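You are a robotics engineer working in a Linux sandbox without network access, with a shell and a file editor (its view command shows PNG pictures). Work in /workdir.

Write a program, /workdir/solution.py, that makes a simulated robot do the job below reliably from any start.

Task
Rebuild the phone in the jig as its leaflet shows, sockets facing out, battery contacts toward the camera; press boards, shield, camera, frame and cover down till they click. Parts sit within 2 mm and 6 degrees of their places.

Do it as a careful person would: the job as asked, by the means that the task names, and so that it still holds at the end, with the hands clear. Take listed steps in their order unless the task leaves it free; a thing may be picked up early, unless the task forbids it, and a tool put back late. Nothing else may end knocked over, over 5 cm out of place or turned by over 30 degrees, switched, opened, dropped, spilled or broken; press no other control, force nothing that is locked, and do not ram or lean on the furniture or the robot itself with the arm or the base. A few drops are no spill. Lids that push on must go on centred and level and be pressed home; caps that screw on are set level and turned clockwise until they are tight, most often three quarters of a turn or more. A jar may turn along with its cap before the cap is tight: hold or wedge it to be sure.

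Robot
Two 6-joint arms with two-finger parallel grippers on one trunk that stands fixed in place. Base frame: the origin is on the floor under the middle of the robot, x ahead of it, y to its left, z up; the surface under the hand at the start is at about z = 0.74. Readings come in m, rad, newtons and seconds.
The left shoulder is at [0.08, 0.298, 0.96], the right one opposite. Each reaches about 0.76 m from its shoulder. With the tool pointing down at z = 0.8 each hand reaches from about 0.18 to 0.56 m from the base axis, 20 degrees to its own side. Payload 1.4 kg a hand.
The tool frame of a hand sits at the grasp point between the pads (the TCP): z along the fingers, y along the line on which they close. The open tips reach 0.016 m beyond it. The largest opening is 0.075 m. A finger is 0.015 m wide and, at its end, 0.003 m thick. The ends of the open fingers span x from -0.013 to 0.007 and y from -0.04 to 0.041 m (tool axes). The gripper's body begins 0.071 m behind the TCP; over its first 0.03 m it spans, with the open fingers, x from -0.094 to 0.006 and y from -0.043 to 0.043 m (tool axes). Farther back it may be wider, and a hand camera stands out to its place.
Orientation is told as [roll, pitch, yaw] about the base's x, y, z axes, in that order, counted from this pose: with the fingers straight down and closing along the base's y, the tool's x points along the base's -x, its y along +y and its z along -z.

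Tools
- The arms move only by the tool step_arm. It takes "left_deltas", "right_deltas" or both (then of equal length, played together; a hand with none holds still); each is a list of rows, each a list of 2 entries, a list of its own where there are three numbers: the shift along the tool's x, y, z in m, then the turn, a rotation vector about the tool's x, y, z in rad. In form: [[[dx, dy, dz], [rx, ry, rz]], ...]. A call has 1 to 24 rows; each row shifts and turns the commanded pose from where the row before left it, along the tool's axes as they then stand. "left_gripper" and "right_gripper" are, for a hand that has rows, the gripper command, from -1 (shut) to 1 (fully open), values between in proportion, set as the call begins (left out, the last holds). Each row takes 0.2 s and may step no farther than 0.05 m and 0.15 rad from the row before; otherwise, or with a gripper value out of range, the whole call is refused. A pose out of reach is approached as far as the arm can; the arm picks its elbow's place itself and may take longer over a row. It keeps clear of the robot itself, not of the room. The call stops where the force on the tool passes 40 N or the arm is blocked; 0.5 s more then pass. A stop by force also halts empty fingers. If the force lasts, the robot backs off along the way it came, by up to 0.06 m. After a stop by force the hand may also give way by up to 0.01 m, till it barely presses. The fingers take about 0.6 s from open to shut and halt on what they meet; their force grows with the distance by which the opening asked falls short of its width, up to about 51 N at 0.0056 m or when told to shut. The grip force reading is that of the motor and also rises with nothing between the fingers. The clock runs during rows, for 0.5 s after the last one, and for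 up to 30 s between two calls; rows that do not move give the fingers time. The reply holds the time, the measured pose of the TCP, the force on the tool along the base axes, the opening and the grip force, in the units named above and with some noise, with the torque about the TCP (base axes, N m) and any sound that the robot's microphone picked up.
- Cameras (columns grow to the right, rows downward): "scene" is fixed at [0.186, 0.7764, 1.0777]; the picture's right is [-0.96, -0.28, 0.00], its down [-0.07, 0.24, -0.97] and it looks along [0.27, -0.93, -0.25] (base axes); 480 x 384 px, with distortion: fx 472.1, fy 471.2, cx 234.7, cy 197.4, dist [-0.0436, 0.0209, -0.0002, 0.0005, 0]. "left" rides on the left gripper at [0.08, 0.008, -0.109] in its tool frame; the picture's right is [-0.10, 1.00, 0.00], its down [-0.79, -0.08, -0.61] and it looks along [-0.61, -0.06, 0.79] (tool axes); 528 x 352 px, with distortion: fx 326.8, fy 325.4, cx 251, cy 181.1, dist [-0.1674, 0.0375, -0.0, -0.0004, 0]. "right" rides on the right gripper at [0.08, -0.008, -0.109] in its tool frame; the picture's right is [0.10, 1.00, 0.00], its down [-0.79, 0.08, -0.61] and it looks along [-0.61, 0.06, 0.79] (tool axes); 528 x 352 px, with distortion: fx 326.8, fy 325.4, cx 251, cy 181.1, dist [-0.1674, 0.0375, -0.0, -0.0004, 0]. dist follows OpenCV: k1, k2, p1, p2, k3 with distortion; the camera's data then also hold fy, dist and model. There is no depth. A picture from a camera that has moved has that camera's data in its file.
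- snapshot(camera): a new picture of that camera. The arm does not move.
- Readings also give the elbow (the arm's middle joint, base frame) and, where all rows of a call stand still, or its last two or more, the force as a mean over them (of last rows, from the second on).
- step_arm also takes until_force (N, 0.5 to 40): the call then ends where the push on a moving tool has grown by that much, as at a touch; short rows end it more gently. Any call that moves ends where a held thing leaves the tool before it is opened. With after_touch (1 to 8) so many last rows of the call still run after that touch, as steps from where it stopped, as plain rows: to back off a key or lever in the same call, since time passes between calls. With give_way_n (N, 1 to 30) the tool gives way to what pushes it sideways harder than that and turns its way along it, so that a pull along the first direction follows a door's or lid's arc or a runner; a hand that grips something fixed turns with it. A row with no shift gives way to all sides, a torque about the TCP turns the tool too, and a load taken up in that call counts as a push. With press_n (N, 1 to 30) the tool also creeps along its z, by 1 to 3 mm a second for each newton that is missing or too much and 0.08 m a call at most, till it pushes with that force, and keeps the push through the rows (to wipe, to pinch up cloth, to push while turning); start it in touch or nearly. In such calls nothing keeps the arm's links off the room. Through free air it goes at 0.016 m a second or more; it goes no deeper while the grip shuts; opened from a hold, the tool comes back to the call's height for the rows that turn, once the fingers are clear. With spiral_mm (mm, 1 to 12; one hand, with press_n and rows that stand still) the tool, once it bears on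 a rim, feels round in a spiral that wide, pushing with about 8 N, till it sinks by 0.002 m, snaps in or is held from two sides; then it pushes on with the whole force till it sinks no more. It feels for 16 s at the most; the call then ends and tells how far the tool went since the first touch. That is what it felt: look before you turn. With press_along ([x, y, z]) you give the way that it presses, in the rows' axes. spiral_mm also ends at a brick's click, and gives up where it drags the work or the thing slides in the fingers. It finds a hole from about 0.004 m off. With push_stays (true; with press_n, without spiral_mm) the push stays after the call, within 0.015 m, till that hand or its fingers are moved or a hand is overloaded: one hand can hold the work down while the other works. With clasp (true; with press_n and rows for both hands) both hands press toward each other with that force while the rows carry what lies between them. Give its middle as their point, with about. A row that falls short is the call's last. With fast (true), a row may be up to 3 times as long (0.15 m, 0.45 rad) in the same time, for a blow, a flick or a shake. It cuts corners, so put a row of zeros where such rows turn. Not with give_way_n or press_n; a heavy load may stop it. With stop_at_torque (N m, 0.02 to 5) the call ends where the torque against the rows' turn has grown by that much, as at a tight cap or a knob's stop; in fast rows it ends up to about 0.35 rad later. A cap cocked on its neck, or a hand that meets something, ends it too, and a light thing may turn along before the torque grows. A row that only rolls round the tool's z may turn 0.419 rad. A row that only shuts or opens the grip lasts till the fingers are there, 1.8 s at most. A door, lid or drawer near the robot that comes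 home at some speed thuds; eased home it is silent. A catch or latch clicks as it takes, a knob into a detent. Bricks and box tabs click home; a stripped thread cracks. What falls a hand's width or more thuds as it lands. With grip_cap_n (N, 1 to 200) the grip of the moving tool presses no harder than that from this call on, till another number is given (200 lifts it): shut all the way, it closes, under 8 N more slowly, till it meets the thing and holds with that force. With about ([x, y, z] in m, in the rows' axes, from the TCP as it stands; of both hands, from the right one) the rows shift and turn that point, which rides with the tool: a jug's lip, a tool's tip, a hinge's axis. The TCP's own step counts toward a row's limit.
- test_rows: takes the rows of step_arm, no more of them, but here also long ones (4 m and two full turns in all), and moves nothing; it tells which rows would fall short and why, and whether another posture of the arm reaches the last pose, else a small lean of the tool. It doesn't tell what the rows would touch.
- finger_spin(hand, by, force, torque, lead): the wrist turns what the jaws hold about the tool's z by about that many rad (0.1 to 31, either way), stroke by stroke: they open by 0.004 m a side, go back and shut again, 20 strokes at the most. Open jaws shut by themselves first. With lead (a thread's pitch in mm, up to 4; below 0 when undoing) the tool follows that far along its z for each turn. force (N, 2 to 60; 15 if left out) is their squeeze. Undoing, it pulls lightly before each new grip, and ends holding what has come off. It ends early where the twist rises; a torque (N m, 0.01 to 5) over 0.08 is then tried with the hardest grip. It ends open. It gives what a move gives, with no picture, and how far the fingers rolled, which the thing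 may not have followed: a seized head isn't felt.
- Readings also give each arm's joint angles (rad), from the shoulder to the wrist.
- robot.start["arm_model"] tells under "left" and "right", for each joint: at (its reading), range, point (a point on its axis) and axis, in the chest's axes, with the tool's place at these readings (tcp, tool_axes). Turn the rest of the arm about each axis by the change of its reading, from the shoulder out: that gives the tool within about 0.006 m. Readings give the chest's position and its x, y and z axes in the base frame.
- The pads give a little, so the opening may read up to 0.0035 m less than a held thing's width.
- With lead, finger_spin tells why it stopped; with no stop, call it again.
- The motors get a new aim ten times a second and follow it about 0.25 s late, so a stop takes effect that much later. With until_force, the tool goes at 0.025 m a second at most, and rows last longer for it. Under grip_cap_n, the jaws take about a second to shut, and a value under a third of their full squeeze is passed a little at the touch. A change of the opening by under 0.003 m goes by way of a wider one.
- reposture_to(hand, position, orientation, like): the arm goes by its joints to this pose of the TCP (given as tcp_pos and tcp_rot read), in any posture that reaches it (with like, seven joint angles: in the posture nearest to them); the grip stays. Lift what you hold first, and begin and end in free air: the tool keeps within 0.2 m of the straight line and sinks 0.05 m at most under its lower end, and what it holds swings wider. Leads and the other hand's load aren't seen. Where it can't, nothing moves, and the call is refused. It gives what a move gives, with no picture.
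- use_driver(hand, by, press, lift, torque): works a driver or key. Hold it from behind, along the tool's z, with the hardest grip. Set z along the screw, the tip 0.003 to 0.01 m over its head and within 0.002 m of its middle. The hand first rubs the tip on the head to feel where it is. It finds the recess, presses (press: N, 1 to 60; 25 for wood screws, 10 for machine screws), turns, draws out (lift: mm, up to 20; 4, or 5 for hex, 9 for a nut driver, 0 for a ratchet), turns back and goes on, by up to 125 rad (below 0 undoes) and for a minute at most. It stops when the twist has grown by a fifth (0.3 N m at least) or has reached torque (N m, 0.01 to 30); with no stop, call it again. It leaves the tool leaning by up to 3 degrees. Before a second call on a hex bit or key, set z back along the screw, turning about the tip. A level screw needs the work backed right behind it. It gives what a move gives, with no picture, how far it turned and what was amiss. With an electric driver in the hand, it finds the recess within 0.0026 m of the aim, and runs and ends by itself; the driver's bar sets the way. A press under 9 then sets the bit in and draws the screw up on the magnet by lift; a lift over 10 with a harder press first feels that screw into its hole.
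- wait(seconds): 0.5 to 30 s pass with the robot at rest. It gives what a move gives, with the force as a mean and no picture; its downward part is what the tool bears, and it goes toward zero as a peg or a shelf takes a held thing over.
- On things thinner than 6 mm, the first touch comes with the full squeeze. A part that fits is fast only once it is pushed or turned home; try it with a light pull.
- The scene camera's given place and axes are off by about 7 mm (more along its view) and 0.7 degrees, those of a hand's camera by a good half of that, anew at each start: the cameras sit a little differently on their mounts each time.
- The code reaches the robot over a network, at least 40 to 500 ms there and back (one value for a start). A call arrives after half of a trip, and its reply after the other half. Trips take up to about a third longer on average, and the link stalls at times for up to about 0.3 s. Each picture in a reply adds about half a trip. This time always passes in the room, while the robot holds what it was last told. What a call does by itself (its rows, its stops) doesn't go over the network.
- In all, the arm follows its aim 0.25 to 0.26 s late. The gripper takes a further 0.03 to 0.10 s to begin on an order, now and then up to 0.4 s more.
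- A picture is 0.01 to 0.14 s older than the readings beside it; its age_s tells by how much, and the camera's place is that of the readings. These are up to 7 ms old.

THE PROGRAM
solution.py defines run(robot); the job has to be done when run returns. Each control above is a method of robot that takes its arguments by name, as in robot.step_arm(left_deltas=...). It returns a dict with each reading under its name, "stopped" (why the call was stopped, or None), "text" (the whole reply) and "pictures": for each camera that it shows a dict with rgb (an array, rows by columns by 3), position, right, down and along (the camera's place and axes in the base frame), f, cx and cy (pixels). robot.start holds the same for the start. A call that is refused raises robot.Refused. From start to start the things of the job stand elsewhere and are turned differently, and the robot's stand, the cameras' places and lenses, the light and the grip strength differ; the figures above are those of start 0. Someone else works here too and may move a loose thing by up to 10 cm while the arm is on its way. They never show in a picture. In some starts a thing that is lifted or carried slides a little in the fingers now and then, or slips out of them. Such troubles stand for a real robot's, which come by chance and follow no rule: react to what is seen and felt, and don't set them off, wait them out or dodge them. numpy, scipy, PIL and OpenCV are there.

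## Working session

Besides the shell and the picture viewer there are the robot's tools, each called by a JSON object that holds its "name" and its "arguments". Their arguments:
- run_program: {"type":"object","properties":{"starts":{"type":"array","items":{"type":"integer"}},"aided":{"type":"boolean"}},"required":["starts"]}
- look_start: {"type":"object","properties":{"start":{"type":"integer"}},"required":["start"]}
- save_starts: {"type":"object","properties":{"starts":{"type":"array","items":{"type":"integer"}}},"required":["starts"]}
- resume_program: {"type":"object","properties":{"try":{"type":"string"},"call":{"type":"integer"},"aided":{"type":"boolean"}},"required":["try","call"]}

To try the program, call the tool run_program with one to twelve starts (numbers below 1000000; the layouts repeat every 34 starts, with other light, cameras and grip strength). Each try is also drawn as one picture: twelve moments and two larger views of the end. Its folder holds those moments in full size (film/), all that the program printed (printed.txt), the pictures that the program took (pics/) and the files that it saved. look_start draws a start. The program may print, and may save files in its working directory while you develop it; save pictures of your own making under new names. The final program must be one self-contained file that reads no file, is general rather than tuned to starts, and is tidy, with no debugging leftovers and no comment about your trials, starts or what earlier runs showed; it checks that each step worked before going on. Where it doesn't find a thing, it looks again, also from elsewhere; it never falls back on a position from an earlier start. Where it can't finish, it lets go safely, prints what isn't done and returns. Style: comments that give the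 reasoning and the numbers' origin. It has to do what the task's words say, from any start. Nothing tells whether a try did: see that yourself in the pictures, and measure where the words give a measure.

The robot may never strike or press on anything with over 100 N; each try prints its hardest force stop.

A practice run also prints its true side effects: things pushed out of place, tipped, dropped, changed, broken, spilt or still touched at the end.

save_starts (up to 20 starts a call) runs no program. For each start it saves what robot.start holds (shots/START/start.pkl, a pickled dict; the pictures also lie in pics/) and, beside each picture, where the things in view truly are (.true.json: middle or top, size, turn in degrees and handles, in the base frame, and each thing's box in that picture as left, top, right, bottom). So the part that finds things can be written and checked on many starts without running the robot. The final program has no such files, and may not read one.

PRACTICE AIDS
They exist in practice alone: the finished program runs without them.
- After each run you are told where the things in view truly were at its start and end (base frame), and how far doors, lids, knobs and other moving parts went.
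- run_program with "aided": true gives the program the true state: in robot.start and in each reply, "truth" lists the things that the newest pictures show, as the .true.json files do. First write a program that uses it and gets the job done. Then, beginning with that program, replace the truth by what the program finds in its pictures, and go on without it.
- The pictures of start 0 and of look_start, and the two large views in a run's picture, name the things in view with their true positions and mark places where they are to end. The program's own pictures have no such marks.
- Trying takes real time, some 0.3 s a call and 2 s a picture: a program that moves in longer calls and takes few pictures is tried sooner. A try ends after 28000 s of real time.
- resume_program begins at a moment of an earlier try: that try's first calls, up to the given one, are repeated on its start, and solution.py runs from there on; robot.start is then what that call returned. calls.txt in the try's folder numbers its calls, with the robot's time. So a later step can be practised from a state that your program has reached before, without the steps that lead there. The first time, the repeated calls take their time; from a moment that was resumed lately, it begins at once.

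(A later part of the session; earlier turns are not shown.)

```bash
cd /workdir; ls -la; wc -l *.py; cat vis.py
```

```text
total 371932
drwxr-xr-x  8 agent agent     4096 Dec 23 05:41 .
drwxr-xr-x 22 root  root      4096 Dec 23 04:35 ..
drwxr-xr-x  2 agent agent     4096 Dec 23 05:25 __pycache__
-rw-r--r--  1 agent agent     5574 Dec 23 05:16 ba.py
-rw-r--r--  1 agent agent     2964 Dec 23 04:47 dev.py
-rw-r--r--  1 agent agent 62687195 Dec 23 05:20 greyV.pkl
-rw-r--r--  1 agent agent 58211476 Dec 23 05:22 greyV2.pkl
-rw-r--r--  1 agent agent 42528612 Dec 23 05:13 jigV.pkl
-rw-r--r--  1 agent agent 42528643 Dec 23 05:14 jigV2.pkl
-rw-r--r--  1 agent agent 42510079 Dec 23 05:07 jigviews.pkl
-rw-r--r--  1 agent agent     1405 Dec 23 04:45 kin.py
-rw-r--r--  1 agent agent    12706 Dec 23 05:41 layouts.pkl
-rw-r--r--  1 agent agent     9960 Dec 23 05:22 m_all.py
-rw-r--r--  1 agent agent      975 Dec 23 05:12 m_finger.py
-rw-r--r--  1 agent agent      817 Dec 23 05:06 models.py
-rw-r--r--  1 agent agent      813 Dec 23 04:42 mont.py
-rw-r--r--  1 agent agent     7764 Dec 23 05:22 par.json
drwxr-xr-x  2 agent agent     4096 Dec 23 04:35 pics
drwxr-xr-x 13 agent agent     4096 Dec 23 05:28 runs
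drwxr-xr-x 36 agent agent     4096 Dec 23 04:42 shots
-rw-r--r--  1 agent agent     1459 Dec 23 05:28 solution.py
drwxr-xr-x  3 agent agent     4096 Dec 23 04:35 start0
-rw-r--r--  1 agent agent      713 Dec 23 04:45 t1.py
-rw-r--r--  1 agent agent      391 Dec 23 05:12 t10.py
-rw-r--r--  1 agent agent      627 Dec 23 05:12 t11.py
-rw-r--r--  1 agent agent      311 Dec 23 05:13 t12.py
-rw-r--r--  1 agent agent      852 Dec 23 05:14 t13.py
-rw-r--r--  1 agent agent      710 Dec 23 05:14 t14.py
-rw-r--r--  1 agent agent      757 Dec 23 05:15 t15.py
-rw-r--r--  1 agent agent      908 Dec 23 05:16 t16.py
-rw-r--r--  1 agent agent      832 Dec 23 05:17 t17.py
-rw-r--r--  1 agent agent      623 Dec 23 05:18 t18.py
-rw-r--r--  1 agent agent      491 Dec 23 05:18 t19.py
-rw-r--r--  1 agent agent      895 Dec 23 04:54 t2.py
-rw-r--r--  1 agent agent      476 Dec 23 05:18 t20.py
-rw-r--r--  1 agent agent      918 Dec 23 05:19 t21.py
-rw-r--r--  1 agent agent      727 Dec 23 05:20 t22.py
-rw-r--r--  1 agent agent     1461 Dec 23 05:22 t23.py
-rw-r--r--  1 agent agent     2002 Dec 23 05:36 t24.py
-rw-r--r--  1 agent agent      547 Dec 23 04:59 t3.py
-rw-r--r--  1 agent agent     1330 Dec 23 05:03 t4.py
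-rw-r--r--  1 agent agent      706 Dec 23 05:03 t5.py
-rw-r--r--  1 agent agent      217 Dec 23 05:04 t6.py
-rw-r--r--  1 agent agent      597 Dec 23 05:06 t7.py
-rw-r--r--  1 agent agent      618 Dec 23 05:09 t8.py
-rw-r--r--  1 agent agent      986 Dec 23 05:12 t9.py
-rw-r--r--  1 agent agent      738 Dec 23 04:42 tab.py
-rw-r--r--  1 agent agent     4189 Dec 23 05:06 tools.py
drwxr-xr-x  2 agent agent     4096 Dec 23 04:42 v
-rw-r--r--  1 agent agent    12273 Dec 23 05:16 vis.py
-rw-r--r--  1 agent agent 44790454 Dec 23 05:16 whiteV.pkl
-rw-r--r--  1 agent agent 44795149 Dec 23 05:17 whiteV2.pkl
-rw-r--r--  1 agent agent 42555483 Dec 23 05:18 whiteV3.pkl
   97 ba.py
   50 dev.py
   31 kin.py
  140 m_all.py
   20 m_finger.py
   20 models.py
   14 mont.py
   29 solution.py
   13 t1.py
    4 t10.py
   12 t11.py
    7 t12.py
   17 t13.py
   13 t14.py
   12 t15.py
   18 t16.py
   15 t17.py
    9 t18.py
    6 t19.py
   14 t2.py
    7 t20.py
   15 t21.py
   13 t22.py
   28 t23.py
   26 t24.py
    9 t3.py
   27 t4.py
   14 t5.py
    7 t6.py
   14 t7.py
    7 t8.py
   18 t9.py
   13 tab.py
   83 tools.py
  254 vis.py
 1076 total
import cv2
import numpy as np
from scipy.ndimage import gaussian_filter1d
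from scipy.spatial import ConvexHull
from scipy.spatial.transform import Rotation


def turn(vector):
    return Rotation.from_rotvec(vector).as_matrix()


def turn_vector(matrix):
    return Rotation.from_matrix(matrix[:3, :3]).as_rotvec()


def pose(position=(0, 0, 0), axes=None, yaw=0.0):
    matrix = np.eye(4)
    matrix[:3, :3] = turn([0, 0, np.radians(yaw)]) if axes is None else axes
    matrix[:3, 3] = position
    return matrix


def inverse(matrix):
    return np.linalg.inv(matrix)


def apply(matrix, points):
    return np.asarray(points, float) @ matrix[:3, :3].T + matrix[:3, 3]


def from_twist(twist):
    return pose(twist[:3], turn(twist[3:]))


def to_twist(matrix):
    return np.r_[matrix[:3, 3], turn_vector(matrix)]


def yaw_of(matrix):
    return np.degrees(np.arctan2(matrix[1, 0], matrix[0, 0]))


class Solid:
    """A convex body: the planes that bound it, its edges and its colours."""

    def __init__(self, low, high, top, side=None):
        low, high = np.asarray(low, float), np.asarray(high, float)
        self.corners = np.vstack([low, high])
        planes = ConvexHull(self.corners).equations
        self.planes = planes[np.unique(planes.round(4), axis=0, return_index=True)[1]]
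        self.edges = np.concatenate([np.stack([high, np.roll(high, -1, 0)], 1),
                                     np.stack([low, np.roll(low, -1, 0)], 1),
                                     np.stack([low, high], 1)])
        self.top = np.r_[top, 0][:4].astype(float)
        self.side = self.top * [0.7, 0.7, 0.7, 1] if side is None else np.r_[side, 0][:4].astype(float)
        self.flat = high[0, 2] - low[0, 2] < 0.1
        if self.flat:
            self.edges = self.edges[:len(high)]


def outline(left, right, near, far, radius, steps):
    """The corners of a rectangle whose own corners are rounded in so many steps."""
    radius = min(radius, (right - left) / 2 - 0.01, (far - near) / 2 - 0.01)
    centres = [(right - radius, far - radius), (left + radius, far - radius),
               (left + radius, near + radius), (right - radius, near + radius)]
    angles = np.linspace(0, np.pi / 2, steps + 1)
    return np.array([(x + radius * np.cos(a), y + radius * np.sin(a))
                     for quarter, (x, y) in enumerate(centres) for a in angles + quarter * np.pi / 2])


def prism(corners, low, high, top, side=None):
    ones = np.ones((len(corners), 1))
    return Solid(np.hstack([corners, low * ones]), np.hstack([corners, max(high, low + 0.02) * ones]), top, side)


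def block(left, right, near, far, low, high, radius, top, side=None):
    """An upright block with rounded corners; a print on a face where low == high."""
    steps = 0 if radius <= 0 else 2 if radius < 2 else 4
    return prism(outline(left, right, near, far, radius, steps), low, high, top, side)


def wall(left, right, near, far, low, high, radius, width, top, side=None):
    """A wall of that width just inside a rounded rectangle."""
    steps = 0 if radius <= 0 else 3
    outer = outline(left, right, near, far, radius, steps)
    inner = outline(left + width, right - width, near + width, far - width, max(radius - width, 0.1 * steps), steps)
    return [prism(np.array([outer[i - 1], outer[i], inner[i], inner[i - 1]]), low, high, top, side)
            for i in range(len(outer)) if np.linalg.norm(outer[i] - outer[i - 1]) > 0.1]


class Picture:
    """A picture, addressed in the pixels of an ideal pinhole camera centred on its axis."""

    def __init__(self, data):
        self.rgb = np.asarray(data["rgb"], np.float32)
        self.f = data["f"]
        self.scale = np.array([data["f"], data.get("fy", data["f"])])
        self.centre = np.array([data["cx"], data["cy"]])
        self.dist = data.get("dist", np.zeros(5))
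        axes = np.array([data["right"], data["down"], data["along"]]).T
        self.pose = pose(1000 * np.array(data["position"]), Rotation.from_matrix(axes).as_matrix())

    def pixels(self, uv):
        k1, k2, p1, p2, k3 = self.dist
        x, y = uv[..., 0] / self.f, uv[..., 1] / self.f
        r2 = np.minimum(x * x + y * y, 2.0)
        radial = 1 + r2 * (k1 + r2 * (k2 + r2 * k3))
        bent = np.stack([x * radial + 2 * p1 * x * y + p2 * (r2 + 2 * x * x),
                         y * radial + 2 * p2 * x * y + p1 * (r2 + 2 * y * y)], -1)
        return bent * self.scale + self.centre

    def inside(self, uv, margin=2):
        xy = self.pixels(uv)
        return ((xy >= margin) & (xy <= np.array(self.rgb.shape[1::-1]) - 1 - margin)).all(-1)

    def project(self, points):
        return self.f * points[..., :2] / np.maximum(points[..., 2:], 1.0)

    def sample(self, uv):
        xy = self.pixels(uv).astype(np.float32)
        return cv2.remap(self.rgb, xy, None, cv2.INTER_CUBIC, borderMode=cv2.BORDER_REPLICATE)


class Body:
    """A shape at a pose. A held body rides with the camera, any other stands in the room."""

    def __init__(self, name, solids, at=None):
        self.name, self.solids = name, solids
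        self.pose = np.eye(4) if at is None else at
        self.edges = np.concatenate([s.edges for s in solids])
        self.owner = np.concatenate([np.full(len(s.edges), i) for i, s in enumerate(solids)])


def cast(picture, placed, uv):
    """Depth and colour of what each ray meets first; placed holds (body, its pose in the camera)."""
    shape = uv.shape[:-1]
    uv = uv.reshape(-1, 2)
    rays = np.c_[uv / picture.f, np.ones(len(uv))]
    depth = np.full(len(uv), np.inf)
    colour = np.tile(np.r_[MAT, 0.0], (len(uv), 1))
    u, v = np.ascontiguousarray(uv.T)
    for body, at in placed:
        for solid in body.solids:
            corners = apply(at, solid.corners)
            if corners[:, 2].max() < 5:
                continue
            box = picture.project(corners)
            low, high = box.min(0), box.max(0)
            near = np.flatnonzero((u >= low[0]) & (u <= high[0]) & (v >= low[1]) & (v <= high[1]))
            if not len(near):
                continue
            normals = solid.planes[:, :3] @ at[:3, :3].T
            outside = solid.planes[:, 3] - normals @ at[:3, 3]
            front = outside > 0
            if not front.any():
                continue
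            # In terms of 1 / depth, a ray enters at the least value of the faces turned to the camera.
            inverse_depth = (normals / -outside[:, None]) @ rays[near].T
            face = inverse_depth[front].argmin(0)
            enter = inverse_depth[front].min(0)
            hit = (enter > inverse_depth[~front].max(0)) & (enter * np.minimum(depth[near], 1e6) > 1)
            depth[near[hit]] = 1 / enter[hit]
            upward = solid.planes[front, 2][face[hit]] > 0.7
            colour[near[hit]] = np.where(upward[:, None], solid.top, solid.side)
    return depth.reshape(shape), colour.reshape(shape + (4,))


MAT = (108, 138, 115)
STEP = 0.5          # px between the samples of a profile across an edge
HALF = 6            # samples to either side of the edge that make up its expected profile


class Edges:
    """Points on the visible edges of bodies, with how well the picture shows each edge nearby."""

    def __init__(self, picture, placed, traced, reach, spacing=4.0):
        rows = []
        for index in traced:
            body, at = placed[index]
            ends = apply(at, body.edges)
            edge = np.flatnonzero(ends[:, :, 2].max(1) > 20)
            ends = ends[edge]
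            # Edges that pass behind the camera are cut 15 mm in front of it.
            rise = ends[:, 1, 2] - ends[:, 0, 2]
            cut = np.clip((15 - ends[:, :, 2]), 0, None) / np.maximum(np.abs(rise), 1e-9)[:, None]
            span = np.c_[cut[:, 0], 1 - cut[:, 1]]
            ends = ends[:, :1] + span[..., None] * (ends[:, 1:] - ends[:, :1])
            flat = picture.project(ends)
            line = flat[:, 1] - flat[:, 0]
            length = np.linalg.norm(line, axis=1)
            count = np.where(length < 0.8, 0, np.maximum(1, np.round(length / spacing))).astype(int)
            which = np.repeat(np.arange(len(edge)), count)
            share = (np.arange(len(which)) - np.repeat(np.cumsum(count) - count, count) + 0.5) / count[which]
            along = share * ends[which, 0, 2] / (share * ends[which, 0, 2] + (1 - share) * ends[which, 1, 2])
            rows.append(np.c_[ends[which, 0] + along[:, None] * (ends[which, 1] - ends[which, 0]),
                              line[which] / length[which, None],
                              np.minimum(1, length[which] / count[which] / spacing),
                              np.full(len(which), index), edge[which],
                              span[which, 0] + along * (span[which, 1] - span[which, 0])])
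        rows = np.vstack(rows)
        rows = rows[picture.inside(picture.project(rows[:, :3]), 4)]
        uv, normal = picture.project(rows[:, :3]), rows[:, [4, 3]] * [1, -1]
        depth, colour = cast(picture, placed, uv[:, None] + np.array([-0.05, 0.05])[:, None] * normal[:, None])
        seen = (depth.min(1) > rows[:, 2] - 0.3) & (np.abs(colour[:, 0] - colour[:, 1]).max(1) > 12)
        rows, uv, normal = rows[seen], uv[seen], normal[seen]
        shiny = colour[seen, :, 3].max(1) > 0
        self.points, self.normal, self.uv = rows[:, :3], normal, uv
        self.weight, self.body = rows[:, 5], rows[:, 6].astype(int)
        self.edge, self.along = rows[:, 7].astype(int), rows[:, 8]
        self.shifts = np.arange(-round(reach / STEP), round(reach / STEP) + 1) * STEP
        if not len(rows):
            self.match = self.gain = np.zeros((0, len(self.shifts)))
            return

        # The expected change of colour across the edge, neighbouring edges included.
        offsets = (np.arange(-HALF - 1, HALF + 1) + 0.5) * STEP
        expected = cast(picture, placed, uv[:, None] + offsets[:, None] * normal[:, None])[1][..., :3]
        window = np.exp(-0.5 * (np.arange(-HALF, HALF + 1) * STEP / 2.0) ** 2)[:, None]
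        expected = gaussian_filter1d(np.diff(expected, axis=1), 0.9 / STEP, axis=1, mode="constant")
        size = np.sqrt((window * expected ** 2).sum((1, 2))) + 1e-3

        # The change found in the picture, averaged along the edge against the grain.
        far = HALF + len(self.shifts) // 2
        across = uv[:, None] + ((np.arange(-far - 1, far + 1) + 0.5) * STEP)[:, None] * normal[:, None]
        found = sum(picture.sample(across + side * rows[:, None, 3:5]) for side in (-1.3, 0, 1.3)) / 3
        found = gaussian_filter1d(np.diff(found, axis=1), 0.5 / STEP, axis=1)
        found = np.lib.stride_tricks.sliding_window_view(found, 2 * HALF + 1, axis=1)
        response = np.einsum("nsck,nkc->ns", found, window * expected) / size[:, None]
        energy = np.sqrt(np.einsum("nsck,k->ns", found ** 2, window[:, 0]))
        self.gain = response / size[:, None]

        # A shiny face may mirror anything, so a plain step of any colour counts as its edge too.
        step = np.exp(-0.5 * (np.arange(-HALF, HALF + 1) * STEP / 0.9) ** 2)
        step *= window[:, 0] / np.sqrt(window[:, 0] @ step ** 2)
        plain = np.linalg.norm(found[shiny] @ step, axis=2)
        odd = plain.max(1) > 1.4 * response[shiny].max(1)
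        odd_rows = np.flatnonzero(shiny)[odd]
        response[odd_rows] = plain[odd]
        self.gain[shiny] = 1
        self.weight[odd_rows] *= 0.5
        self.response = response
        self.match = response / (energy + 1.0)

    def peaks(self, count=3):
        """The best few places of each edge along its normal (px), and their worth (0 to 1)."""
        r = self.response
        middle = r[:, 1:-1]
        worth = (np.clip((self.match[:, 1:-1] - 0.45) / 0.35, 0, 1) * np.clip((self.gain[:, 1:-1] - 0.15) / 0.35, 0, 1)
                 * np.clip(4 / np.maximum(self.gain[:, 1:-1], 1e-3) - 0.5, 0.3, 1) * np.clip(middle / 10, 0, 1))
        worth *= (middle > r[:, :-2]) & (middle >= r[:, 2:])
        place = self.shifts[1:-1] + STEP * 0.5 * (r[:, 2:] - r[:, :-2]) / np.maximum(2 * middle - r[:, 2:] - r[:, :-2], 1e-6)
        best = np.argsort(-worth, axis=1)[:, :count]
        worth = np.take_along_axis(worth, best, 1)
        return np.where(worth > 0, np.take_along_axis(place, best, 1), 0), worth
```

```bash
cd /workdir; cat m_all.py; cat m_finger.py; cat par.json | head -c 6000
```

```text
from m_finger import *
BLACK=(40,40,38); BSIDE=(20,20,19); GOLD=(165,125,65); STEEL=(120,125,125,1); SSIDE=(80,92,95); BLUE=(50,72,105)
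def rect(p,n,l,r,a,b,s=1): return [p(n+'.l',l,s),p(n+'.r',r,s),p(n+'.n',a,s),p(n+'.f',b,s)]
def sym(p,n,w,h,s=1,x=0,y=0):
    w=p(n+'.w',w,s); h=p(n+'.h',h,s); return [x-w,x+w,y-h,y+h]
def mark(r,z,c,rad=0): return block(*r,z,z,rad,c)
def chassis(p):
    zf=p('c.zf',3,.5); zr=p('c.zr',4.8,.5); zb=p('c.zb',4.2); R=p('c.R',7); zw=p('c.zw',4.5,.5); FL=(36,36,35); TP=(48,48,46); SD=(20,20,19)
    o=[-27.5,27.5,-57.5,57.5]
    S=[block(*o,0,zf,R,FL,(33,33,31))]+wall(*o,zf,zr,R,p('c.rim',1.6,.5),TP,SD)
    a=sym(p,'c.bed',24.5,12.5,1,p('c.bed.x',0),p('c.bed.y',23.5)); l=p('c.arm.l',18.6); n=p('c.arm.n',-18)
    S+=[block(*a,zf,zb,0,(85,85,72,1),SD),block(l,a[1],n,a[2],zf,zb,0,(85,85,72,1),SD)]
    S+=[mark(sym(p,'c.lab',20,23,1,p('c.lab.x',-4.3),p('c.lab.y',-15.5)),zf+.02,(135,137,135))]
    S+=[mark(rect(p,'c.lab2',-20,11,-27.5,-2.3),zf+.06,(160,162,160),1.5)]
    g=p('c.gap',0.5,.3); t=p('c.t',.9,.3); gh=p('c.gh',1)
    for k,(x,y,w,h) in enumerate([(-17.4,46.3,4.5,7),(0,46,6,6),(-10.3,-48,12,6),(14.1,-48,8.5,6),(17.3,46.5,5.5,5.5)]):
        x=p(f'c.p{k}.x',x); y=p(f'c.p{k}.y',y); e=g+t
        if k<4: gw=p(f'c.p{k}.g',w*.4); S+=[mark([x-gw,x+gw,y-gh,y+gh],zf+.1,GOLD)]
        S+=wall(x-w-e,x+w+e,y-h-e,y+h+e,zf,zw,0 if k<4 else 9,t,TP,SD)
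    zl=p('c.zl',5.5,.5); g=p('c.gap2',.5,.3); e=g+t
    S+=[block(a[0],a[1],a[3]+g,a[3]+e,zf,zl,0,TP,SD),block(a[0],l-g,a[2]-e,a[2]-g,zf,zl,0,TP,SD),block(l-e,l-g,n,a[2]-e,zf,zl,0,TP,SD),block(l-g,a[1],n-e,n-g,zf,zl,0,TP,SD)]
    return S
def jig(p):
    z0=p('j.z0',-24,1); z1=p('j.z1',-16,3); zl=p('j.zl',1.3); zt=p('j.zt',0,.5)
    S=[block(*sym(p,'j.pl',42.5,80,3),z0,z1,p('j.R',6,2),BLUE,(32,50,70))]
    x=p('j.sx',37,2);y=p('j.sy',74,2);r=p('j.sr',3)
    S+=[mark([i*x-r,i*x+r,j*y-r,j*y+r],z1+p('j.sz',.4),(130,132,130),9) for i in(-1,1) for j in(-1,1)]
    w=p('j.bw',33,2); n=p('j.bn',50,3); f=p('j.bf',63,2); lw=p('j.lw',3); ln=p('j.ln',50,3)
    S+=[block(-22,22,-n,n,z1,0,0,BLUE,BLUE)]
    for s in(-1,1):
        S+=[block(-w,w,*sorted([s*n,s*f]),z1,zt,0,(95,98,98),SSIDE),block(-w,w,*sorted([s*(f-lw),s*f]),zt,zl,0,STEEL,SSIDE)]
        S+=[block(*sorted([i*w,i*(w-lw)]),*sorted([s*ln,s*(f-lw)]),zt,zl,0,STEEL,SSIDE) for i in(-1,1)]
    return S
def fing(p,s):
    q=lambda n,*a: p.v[n] if n in p.v else a[0]
    S=finger(q,s,0)
    return S+[Solid([(x,s*y,-80) for x,y in[(-90,3),(6.5,3),(6.5,26),(-90,26)]],[(x,s*y,-45) for x,y in[(-62,3),(6.5,3),(6.5,23),(-62,5)]],FC,FC)]
PINK=(165,110,118); PSIDE=(85,56,58); WHITE=(165,165,162)
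def box(p,n,w,h,z0,z1,rad,top,side=None,x=0,y=0,fx=False,sg=1):
    if fx: x=p(n+'.x',x); y=p(n+'.y',y)
    if rad>50: w=p(n+'.w',w,sg); return block(x-w,x+w,y-w,y+w,z0,z1,rad,top,side)
    return block(*sym(p,n,w,h,sg,x,y),z0,z1,rad,top,side)
SILV=(130,132,122,1); SILS=(105,106,96,1); CHIP=(42,43,42)
def ear(p):
    h=p('e.z',5,.5); return [box(p,'e',4.5,7,0,h,0,(42,76,125),(33,50,80),sg=.3),box(p,'e.g',3,1.4,h,h,0,(125,105,60,1),y=-4.3,fx=True)]
def buzzer(p):
    h=p('b.z',4.5,.5); return [box(p,'b',5.5,0,0,h,99,(140,105,45,1),(125,100,45),sg=.3),box(p,'b.d',3.6,0,h,p('b.z2',4.8,.3),99,CHIP,CHIP)]
def speaker(p):
    h=p('s.z',4.5,.5); return [box(p,'s',8.5,6,0,h,0,(50,52,50),(34,36,34),sg=.3),box(p,'s.r',7.3,4.9,h,h+.05,p('s.R',2.5),(165,167,165),(165,167,165)),box(p,'s.c',5.4,3.1,h+.05,h+.1,1.9,(55,57,58),(55,57,58))]
def camera(p):
    h=p('m.z',5.5,.5); z=p('m.z2',8,.5); return [box(p,'m',6,6,0,h,0,SILV,SILS,sg=.3),box(p,'m.l',4.5,0,h,z,99,(45,45,48),(28,28,28)),box(p,'m.g',2.1,0,z,z,99,(40,62,90))]
def port(p):
    h=p('p.z',1.3,.5); z=p('p.z2',4.8,.5)
    return [box(p,'p',12,6,0,h,0,(42,110,52),(30,66,33),sg=.3),box(p,'p.s',4,3.2,h,z,0,SILV,SILS,y=-2.8,fx=True),box(p,'p.c',4,2.1,h,p('p.z3',4.8,.5),0,CHIP,(24,24,24),y=3.6,fx=True),box(p,'p.g',1.7,1.7,h,h+.6,0,(115,95,48),x=-8.5,fx=True)]
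def shield(p):
    h=p('h.z',3,.5); r=p('h.r',.6,.3); y=p('h.y',-5.2); d=p('h.d',3.4)
    return [box(p,'h',10,8,0,h,0,(155,157,145,1),SILS,sg=.3)]+[mark([i*d-r,i*d+r,y-r,y+r],h,(40,40,40)) for i in range(-2,3)]
def logic(p):
    h=p('l.z',1.3,.5); TEAL=(38,88,86); TS=(25,48,44); w=p('l.w',24.5,.3); f=p('l.f',27,.3); n=p('l.n',2); l=p('l.l',18.5)
    S=[block(-w,w,n,f,0,h,0,TEAL,TS),block(l,w,-f,n,0,h,0,TEAL,TS),box(p,'l.sim',8,8,h,p('l.z2',3.8,.5),0,SILV,SILS,x=13,y=15,fx=True)]
    x=p('l.fx',-11.5); y=p('l.fy',15); zf=p('l.zf',2.6,.5); lo=outline(*sym(p,'l.fo',9.2,7.2,.5,x,y),0,0); hi=outline(*sym(p,'l.fi',8.2,6.1,.3,x,y),0,0)
    S+=[Solid(np.c_[lo,[h]*4],np.c_[hi,[zf]*4],(150,150,143,1),(150,150,143,1)),block(*sym(p,'l.ch',7.3,5.1,1,x,y),zf,zf,0,(38,44,46))]
    return S
WP={'ear':(-56,-14,14),'buzzer':(40,-14,14),'speaker':(22,-60,14),'logic':(-46,39.5,14),'shield':(34,56,12),'camera':(-8,-14,14),'port':(-42,-60,14)}
def white(p):
    z=p('w.z',6,2); t=14
    S=[box(p,'w',85,85,0,z,p('w.R',8,3),WHITE,(95,98,92))]
    for n,w,h in[('ear',2.8,4.5),('buzzer',3,3),('speaker',5.5,3.7),('shield',6,4.5),('camera',3.7,3.7),('port',7.5,3.7)]:
        S+=[box(p,'w.'+n,w,h,z,t,0,PINK,PSIDE,*WP[n][:2])]
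    S+=[box(p,'w.l1',17,8.3,z,t,0,PINK,PSIDE,-46,54,True,.5),box(p,'w.l2',2,6,z,t,0,PINK,PSIDE,-24.5,26,True,.5)]
    return S
def frame(p):
    W=(185,190,186); WS=(150,158,148); h=p('r.z',8,.5); z1=p('r.z1',4.5); t=p('r.t',.8,.3)
    o=sym(p,'r',29.5,59.5,.3); u=sym(p,'r.u',28,58,.5); R=p('r.R',9); Ru=p('r.Ru',7.5); w=rect(p,'r.win',-25,16.3,-39.2,8.2)
    S=wall(*o,0,z1,R,1.6,W,WS)+wall(*u,z1,h-t,Ru,1.2,W,WS); top=outline(*u,Ru,3)
    for lo,hi in[((-99,-99),(99,w[2])),((-99,w[3]),(99,99)),((-99,w[2]),(w[0],w[3])),((w[1],w[2]),(99,w[3]))]:
        c=np.clip(top,lo,hi); S.append(prism(c[np.sort(ConvexHull(c).vertices)] if lo[1]==-99 or hi[1]==99 else outline(c[:,0].min(),c[:,0].max(),w[2],w[3],0,0),h-t,h,W,WS))
    S+=[box(p,'r.cam',6.5,6.5,h,h,0,(70,55,58,1),x=0,y=46,fx=True)]
    r=p('r.dr',.9,.3)
    for k,(x,y) in enumerate([(-21.6,49.8),(-21.6,14),(21.4,29.9),(21.4,14),(20.4,-42.4),(0,-53.2)]):
        x=p(f'r.d{k}.x',x); y=p(f'r.d{k}.y',y); S+=[mark([x-r,x+r,y-r,y+r],h,(70,72,70))]
    x=p('r.s.x',14);y=p('r.s.y',-48.2); S+=[mark(sym(p,'r.s',5.3,.4,.3,x,y+i*p('r.s.d',2.25,.3)),h,(65,60,60)) for i in(-1,0,1)]
    return S
def cover(p):
    h=p('v.z',5,.5); RED=(150,45,45)
    return [box(p,'v',29.5,59.5,0,h,p('v.R',9),RED,(95,34,32),sg=.3),box(p,'v.cam',5.5,5.5,h,h,p('v.cR',4),(40,36,36,1),x=0,y=46,fx=True),box(p,'v.fl',2,2,h,h,99,(190,185,165),x=11,y=46,fx=True)]+[mark(sym(p,'v.s',5.3,.4,.3,p('v.s.x',13.8),p('v.s.y',-48.3)+i*p('v.s.d',2.25,.3)),h,(50,22,22)) for i in(-1,0,1)]
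def battery(p):
    h=p('y.z',6,.5); Y=(135,140,40)
    return [box(p,'y',20,23,0,h,p('y.R',1,.3),(42,42,38),(30,33,30),sg=.3),mark(rect(p,'y.s',-19,19,-22,-17.5),h,Y),mark(rect(p,'y.m',-11,11,-3.5,4.5),h,Y),mark(rect(p,'y.g',-18,-8,19,22),h,(140,112,60))]
GP={'frame':pose((-46,27,11)),'cover':pose((46,25,12)),'battery':pose((0,-76,14),yaw=90)}
def grey(p):
    z=p('g.z',5.7,.5); return [box(p,'g',84.6,99.6,0,z,p('g.R',5.7,1),(105,108,112,1),(70,72,75,1)),box(p,'g.b',15,13,z,14,0,PINK,PSIDE,0,-76)]
M={'frame':frame,'cover':cover,'battery':battery,'grey':grey,'ear':ear,'buzzer':buzzer,'speaker':speaker,'camera':camera,'port':port,'shield':shield,'logic':logic,'white':white,'chassis':chassis,'jig':jig,'fp':lambda p:fing(p,1),'fm':lambda p:fing(p,-1)}
_cal={}
def fgroup(P,par,traced=False):
    key=(P.run,P.cam); g=P.reading[P.cam+'_finger_gap']*500
    if g<0.1: g=-1
    if key not in _cal:
        st=pickle.load(open(f'runs/{P.run}/log.pkl','rb'))[0][2]
        Q=Picture(st['pictures'][P.cam]); Q.cam=P.cam; Q.reading=st
        v=View(Q,[[tool_in_cam(Q),(4,4,4,.005,.005,.005),[('open',np.eye(4))],True]])
        bundle([v],{'open':lambda p: finger(p,1,75)+finger(p,-1,75)},par,(16,12,8,4,3),free=False,quiet=True)
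        _cal[key]=v.groups[0][0]
    return [_cal[key].copy(),None,[('fp',pose([0,g,0])),('fm',pose([0,-g,0]))],traced]
def research(v,B,span=16,step=16,sig=[15,15,15,.05,.05,.05]):
    P=v.P; bs=[Body(n,B[n].solids,o) for n,o in v.groups[0][2]]; fg=v.groups[1]; oth=[(B[n],fg[0]@o) for n,o in fg[2]]
    best=[simple_fit(P,bs,v.groups[0][0],sig,(10,6,3),oth)[::-1]]; T=v.Tread
    for dx in range(-span,span+1,step):
        for dy in range(-span,span+1,step):
            for dz in (-10,10):
                best.append(simple_fit(P,bs,pose([dx,dy,dz])@T,sig,(18,12,8,4),oth)[::-1])
    s,T1=max(best,key=lambda a:a[0]); v.groups[0][0]=T1; v.T0[0]=T1.copy(); return s
def colours(views,B,names):
    """median colours of the faces, by solid"""
    acc={}
    for v in views:
        pl=v.placed(B)[0]; keep=[]
        for k,(b,T) in enumerate(pl):
            for j,s in enumerate(b.solids):
                keep.append((s,s.top,s.side)); 
        for k,(b,T) in enumerate(pl):
            for j,s in enumerate(b.solids):
                i=list(B).index(b.name); s.top=np.array([i,j,0,5.]); s.side=np.array([i,j,1,5.])
        ids=render(v.P,pl)[1]
        for s,a,b in keep: s.top,s.side=a,b
        code=((ids[...,0]*200+ids[...,1])*2+ids[...,2]).astype(np.float32); code[ids[...,3]!=5]=-1
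        K=np.ones((3,3),np.uint8); ok=(cv2.erode(code,K)==cv2.dilate(code,K))&(code>=0)
        for c in np.unique(code[ok]):
            m=ok&(code==c); c=int(c)
            if m.sum()>=3: acc.setdefault((list(B)[c//400],c%400//2,c%2),[]).append(np.median(v.P.rgb[m],0))
    for k in sorted(acc):
        if k[0] in names: a=np.array(acc[k]); s=B[k[0]].solids[k[1]]; print(k,len(a),np.median(a,0).round(),'g',np.percentile(a[:,1],[10,90]).round(),'model',(s.side if k[2] else s.top))

def shifted(n):
    def f(p):
        S=M[n](p); d=np.array([p(f'o.{n}.x',0,.5),p(f'o.{n}.y',0,.5),0])
        for s in S:
            s.corners=s.corners+d; s.edges=s.edges+d; s.planes=s.planes.copy(); s.planes[:,3]-=s.planes[:,:3]@d
        return S
    return f
from ba import *
FC=(52,54,53)
def finger(p,s,gap,tw=None):
    secs=[(p('f.z0',16,0),p('f.b0',-3,1),p('f.f0',6.5,0),p('f.i0',0,0),p('f.t0',1.8)),
          (p('f.z1',2,5),p('f.b1',-14,8),p('f.f1',6.5,0),p('f.i1',0,.3),p('f.t1',5,3)),
          (p('f.z2',-45,0),p('f.b2',-60,15),p('f.f2',6.5,0),p('f.i2',3,3),p('f.t2',19,8))]
    out=[]; h=gap/2*1
    Q=[np.array([(b,s*(h+i),z),(f,s*(h+i),z),(f,s*(h+i+t),z),(b,s*(h+i+1.0),z)]) for z,b,f,i,t in secs]
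    if tw:
        T=from_twist(np.array([p(f'{tw}.{k}',0,4) for k in 'xyz']+[p(f'{tw}.r{k}',0,.7)/100 for k in 'xyz'])); Q=[apply(T,q) for q in Q]
    for a,b in zip(Q,Q[1:]): out.append(Solid(b,a,FC,FC))
    out[-1].edges=out[-1].edges[[0,1,2,3,8,9,10,11]]
    return out
def start_views():
    out=[]
    for k in range(34):
        st=pickle.load(open(f'shots/{k}/start.pkl','rb'))
        for h in('left','right'):
            P=Picture(st['pictures'][h]); P.cam=h; P.reading=st; P.run=k; out.append(P)
    return out
{
"f.z0": 16,
"f.b0": -5.747712488369274,
"f.f0": 6.5,
"f.i0": 0,
"f.t0": 2.764430530184961,
"f.z1": -10.584920293939883,
"f.b1": -28.027182927641316,
"f.f1": 6.5,
"f.i1": 0.6081046480047618,
"f.t1": 6.86663131171757,
"f.z2": -45,
"f.b2": -61.75371396547536,
"f.f2": 6.5,
"f.i2": 3.500699302141664,
"f.t2": 18.37579845187367,
"f.k": 1.011352304117278,
"f.o": -0.08321161570133084,
"28.x": 2.3137868811669438,
"28.y": -1.206876408970598,
"28.z": -2.6333752579016885,
"28.rx": 0.6493654973264213,
"28.ry": 0.5194466445025249,
"28.rz": -0.38553087085407883,
"30.x": 3.658105332215252,
"30.y": 0.34860147720347845,
"30.z": -8.04067618407023,
"30.rx": -0.3073771055443591,
"30.ry": -0.13360299109268364,
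"30.rz": 0.6194809927175062,
"j.z0": -24.098637489209718,
"j.z1": -16.863601101038295,
"j.zl": 1.1159523171590742,
"j.pl.w": 41.78991484544001,
"j.pl.h": 79.7348036994991,
"j.R": 5.636294915527363,
"j.sx": 36.05546516848167,
"j.sy": 73.98245606926783,
"j.sr": 3.0227297097119976,
"j.sz": 1.5613320613002282,
"j.bw": 31.93375526763636,
"j.bn": 48.494779527311245,
"j.bf": 61.96435625973228,
"j.lw": 3.1118230939014095,
"j.ln": 48.027747902575946,
"c.zf": 3.0858505794710047,
"c.zr": 4.337336742724787,
"c.zb": 4.026106236875509,
"c.R": 6.676250379740062,
"c.zw": 3.940045783188564,
"c.rim": 0.5057448768327694,
"c.bed.x": 0.15261582941515534,
"c.bed.y": 23.47404459027699,
"c.bed.w": 24.457434916674526,
"c.bed.h": 12.499679010634402,
"c.arm.l": 18.590818456922964,
"c.arm.n": -18.056177063108734,
"c.lab.x": -4.308556966243577,
"c.lab.y": -15.522197019942329,
"c.lab.w": 20.026374244634095,
"c.lab.h": 23.03263446999239,
"c.lab2.l": -19.87916244236793,
"c.lab2.r": 11.223513826216685,
"c.lab2.n": -27.576729805120145,
"c.lab2.f": -2.481263581568941,
"c.gap": 0.7374692905492815,
"c.t": 0.15041937552852871,
"c.gh": 1.0163235600472824,
"c.p0.x": -17.448772848330787,
"c.p0.y": 46.365223477905026,
"c.p0.g": 1.8761253514081062,
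"c.p1.x": 0.12730478235193185,
"c.p1.y": 45.90188038767691,
"c.p1.g": 2.4462042500342775,
"c.p2.x": -10.376412770749129,
"c.p2.y": -48.01589533920732,
"c.p2.g": 4.856218318112964,
"c.p3.x": 14.269350638414023,
"c.p3.y": -48.01179564304056,
"c.p3.g": 3.4439264601373143,
"c.p4.x": 17.20432084370321,
"c.p4.y": 46.45112362618381,
"c.zl": 4.775230246795299,
"c.gap2": 0.2146695092603234,
"j.zt": 0.6215503591677038,
"b.z": 4.318317270699924,
"b.w": 5.4047013128398635,
"b.z2": 4.828116773312842,
"b.d.w": 3.5012937497741508,
"m.z": 5.248201610577149,
"m.z2": 7.189524012466101,
"m.w": 5.889185382783335,
"m.h": 5.863323882886788,
"m.l.w": 4.355197778659087,
"m.g.w": 2.238280949236588,
"e.z": 4.771282918348312,
"e.w": 4.385248161774052,
"e.h": 6.888541708432576,
"e.g.x": -0.3780130377180612,
"e.g.y": -3.4160244677689864,
"e.g.w": 3.3794433663003445,
"e.g.h": 1.5843204646141626,
"l.z": 0.9654096401409701,
"l.w": 24.571981283058225,
"l.n": 1.8991063622203428,
"l.l": 18.342119909877468,
"l.z2": 3.6166392379671737,
"l.sim.x": 12.957331750535833,
"l.sim.y": 14.596545001571345,
"l.sim.w": 7.916117426501356,
"l.sim.h": 6.932461996328378,
"l.zf": 2.6238144019483856,
"l.ch.w": 7.636794317144439,
"l.ch.h": 5.600987131717786,
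"s.z": 4.614649557146085,
"s.w": 8.364782753686516,
"s.h": 6.079473460076309,
"s.R": 2.6133738405894706,
"s.r.w": 7.335243124970506,
"s.r.h": 5.100154978380402,
"s.c.w": 5.566114711780605,
"s.c.h": 3.3526975052215464,
"w.z": 5.643468293540749,
"w.R": 5.635698596547763,
"w.w": 84.4910392525851,
"w.h": 84.51851366499511,
"w.ear.w": 2.6610297972810213,
"w.ear.h": 4.49771406982278,
"w.buzzer.w": 3.162586470459648,
"w.buzzer.h": 3.459551789864723,
"w.speaker.w": 5.6391370936495555,
"w.speaker.h": 3.9670382350245936,
"w.shield.w": 6.076827654864048,
"w.shield.h": 4.579062561961165,
"w.camera.w": 3.6656897878836587,
"w.camera.h": 3.894999327017651,
"w.port.w": 8.194611455332328,
"w.port.h": 3.9260546854052234,
"o.buzzer.x": -0.05776963708477684,
"o.buzzer.y": 0.015523055582776231,
"o.camera.x": 0.03797888149677151,
"o.camera.y": 0.006035276345692397,
"o.ear.x": 0.09602503764935126,
"o.ear.y": -0.025970776126892924,
"l.f": 27.087875708735016,
"l.fx": -11.069343673284232,
"l.fy": 14.68550061679448,
"l.fo.w": 8.122635871686539,
"l.fo.h": 5.818097947506462,
"l.fi.w": 8.48200318707916,
"l.fi.h": 5.970027056018306,
"o.logic.x": 0.10286398467555452,
"o.logic.y": 0.017559146257995248,
"p.z": 1.1771694437778668,
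"p.z2": 4.361692953908206,
"p.w": 12.003980042736595,
"p.h": 6.221909799409274,
"p.s.x": 0.47935112221856746,
"p.s.y": -2.907605163866513,
"p.s.w": 4.189973035036132,
"p.s.h": 3.069989868638956,
"p.z3": 4.013442175187356,
"p.c.x": 0.4844981586941658,
"p.c.y": 3.474453679675872,
"p.c.w": 4.431169803190807,
"p.c.h": 2.655993509952519,
"p.g.x": -8.984425112500846,
"p.g.y": 0.11452380016545693,
"p.g.w": 2.0290210549161523,
"p.g.h": 1.7684120839850048,
"o.port.x": 0.09877350272565512,
"o.port.y": 0.025785142380064664,
"h.z": 2.6604943270738546,
"h.r": 0.40259794021675716,
"h.y": -4.355960889168285,
"h.d": 3.4834810437644426,
"h.w": 10.160551226785362,
"h.h": 8.199626581467781,
"o.shield.x": -0.026277843579182204,
"o.shield.y": -0.11037981980341255,
"o.speaker.x": 0.032643683688097655,
"o.speaker.y": 0.05590607569399005,
"w.l1.x": -46.32001749716826,
"w.l1.y": 51.771210818549356,
"w.l1.w": 16.95421005532983,
"w.l1.h": 8.905873829387605,
"w.l2.x": -24.591808345178,
"w.l2.y": 28.854981065681905,
"w.l2.w": 1.7836415341692056,
"w.l2.h": 5.769437314097128,
"y.z": 5.940852489006648,
"y.R": 0.8438982356313787,
"y.w": 19.68919535592362,
"y.h": 22.772016030816527,
"y.s.l": -18.597812278552716,
"y.s.r": 18.750423933246868,
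"y.s.n": -22.229477095049948,
"y.s.f": -17.25892340446611,
"y.m.l": -11.502405434590912,
"y.m.r": 11.666367188241118,
"y.m.n": -2.06294969892382,
"y.m.f": 6.097446067127571,
"y.g.l": -17.07133306978825,
"y.g.r": -5.86376619208188,
"y.g.n": 18.97508021629701,
"y.g.f": 22.61260926849417,
"o.battery.x": -0.13652974992358313,
"o.battery.y": -0.015840844982821643,
"v.z": 4.269742872943494,
"v.R": 8.958730726703
```

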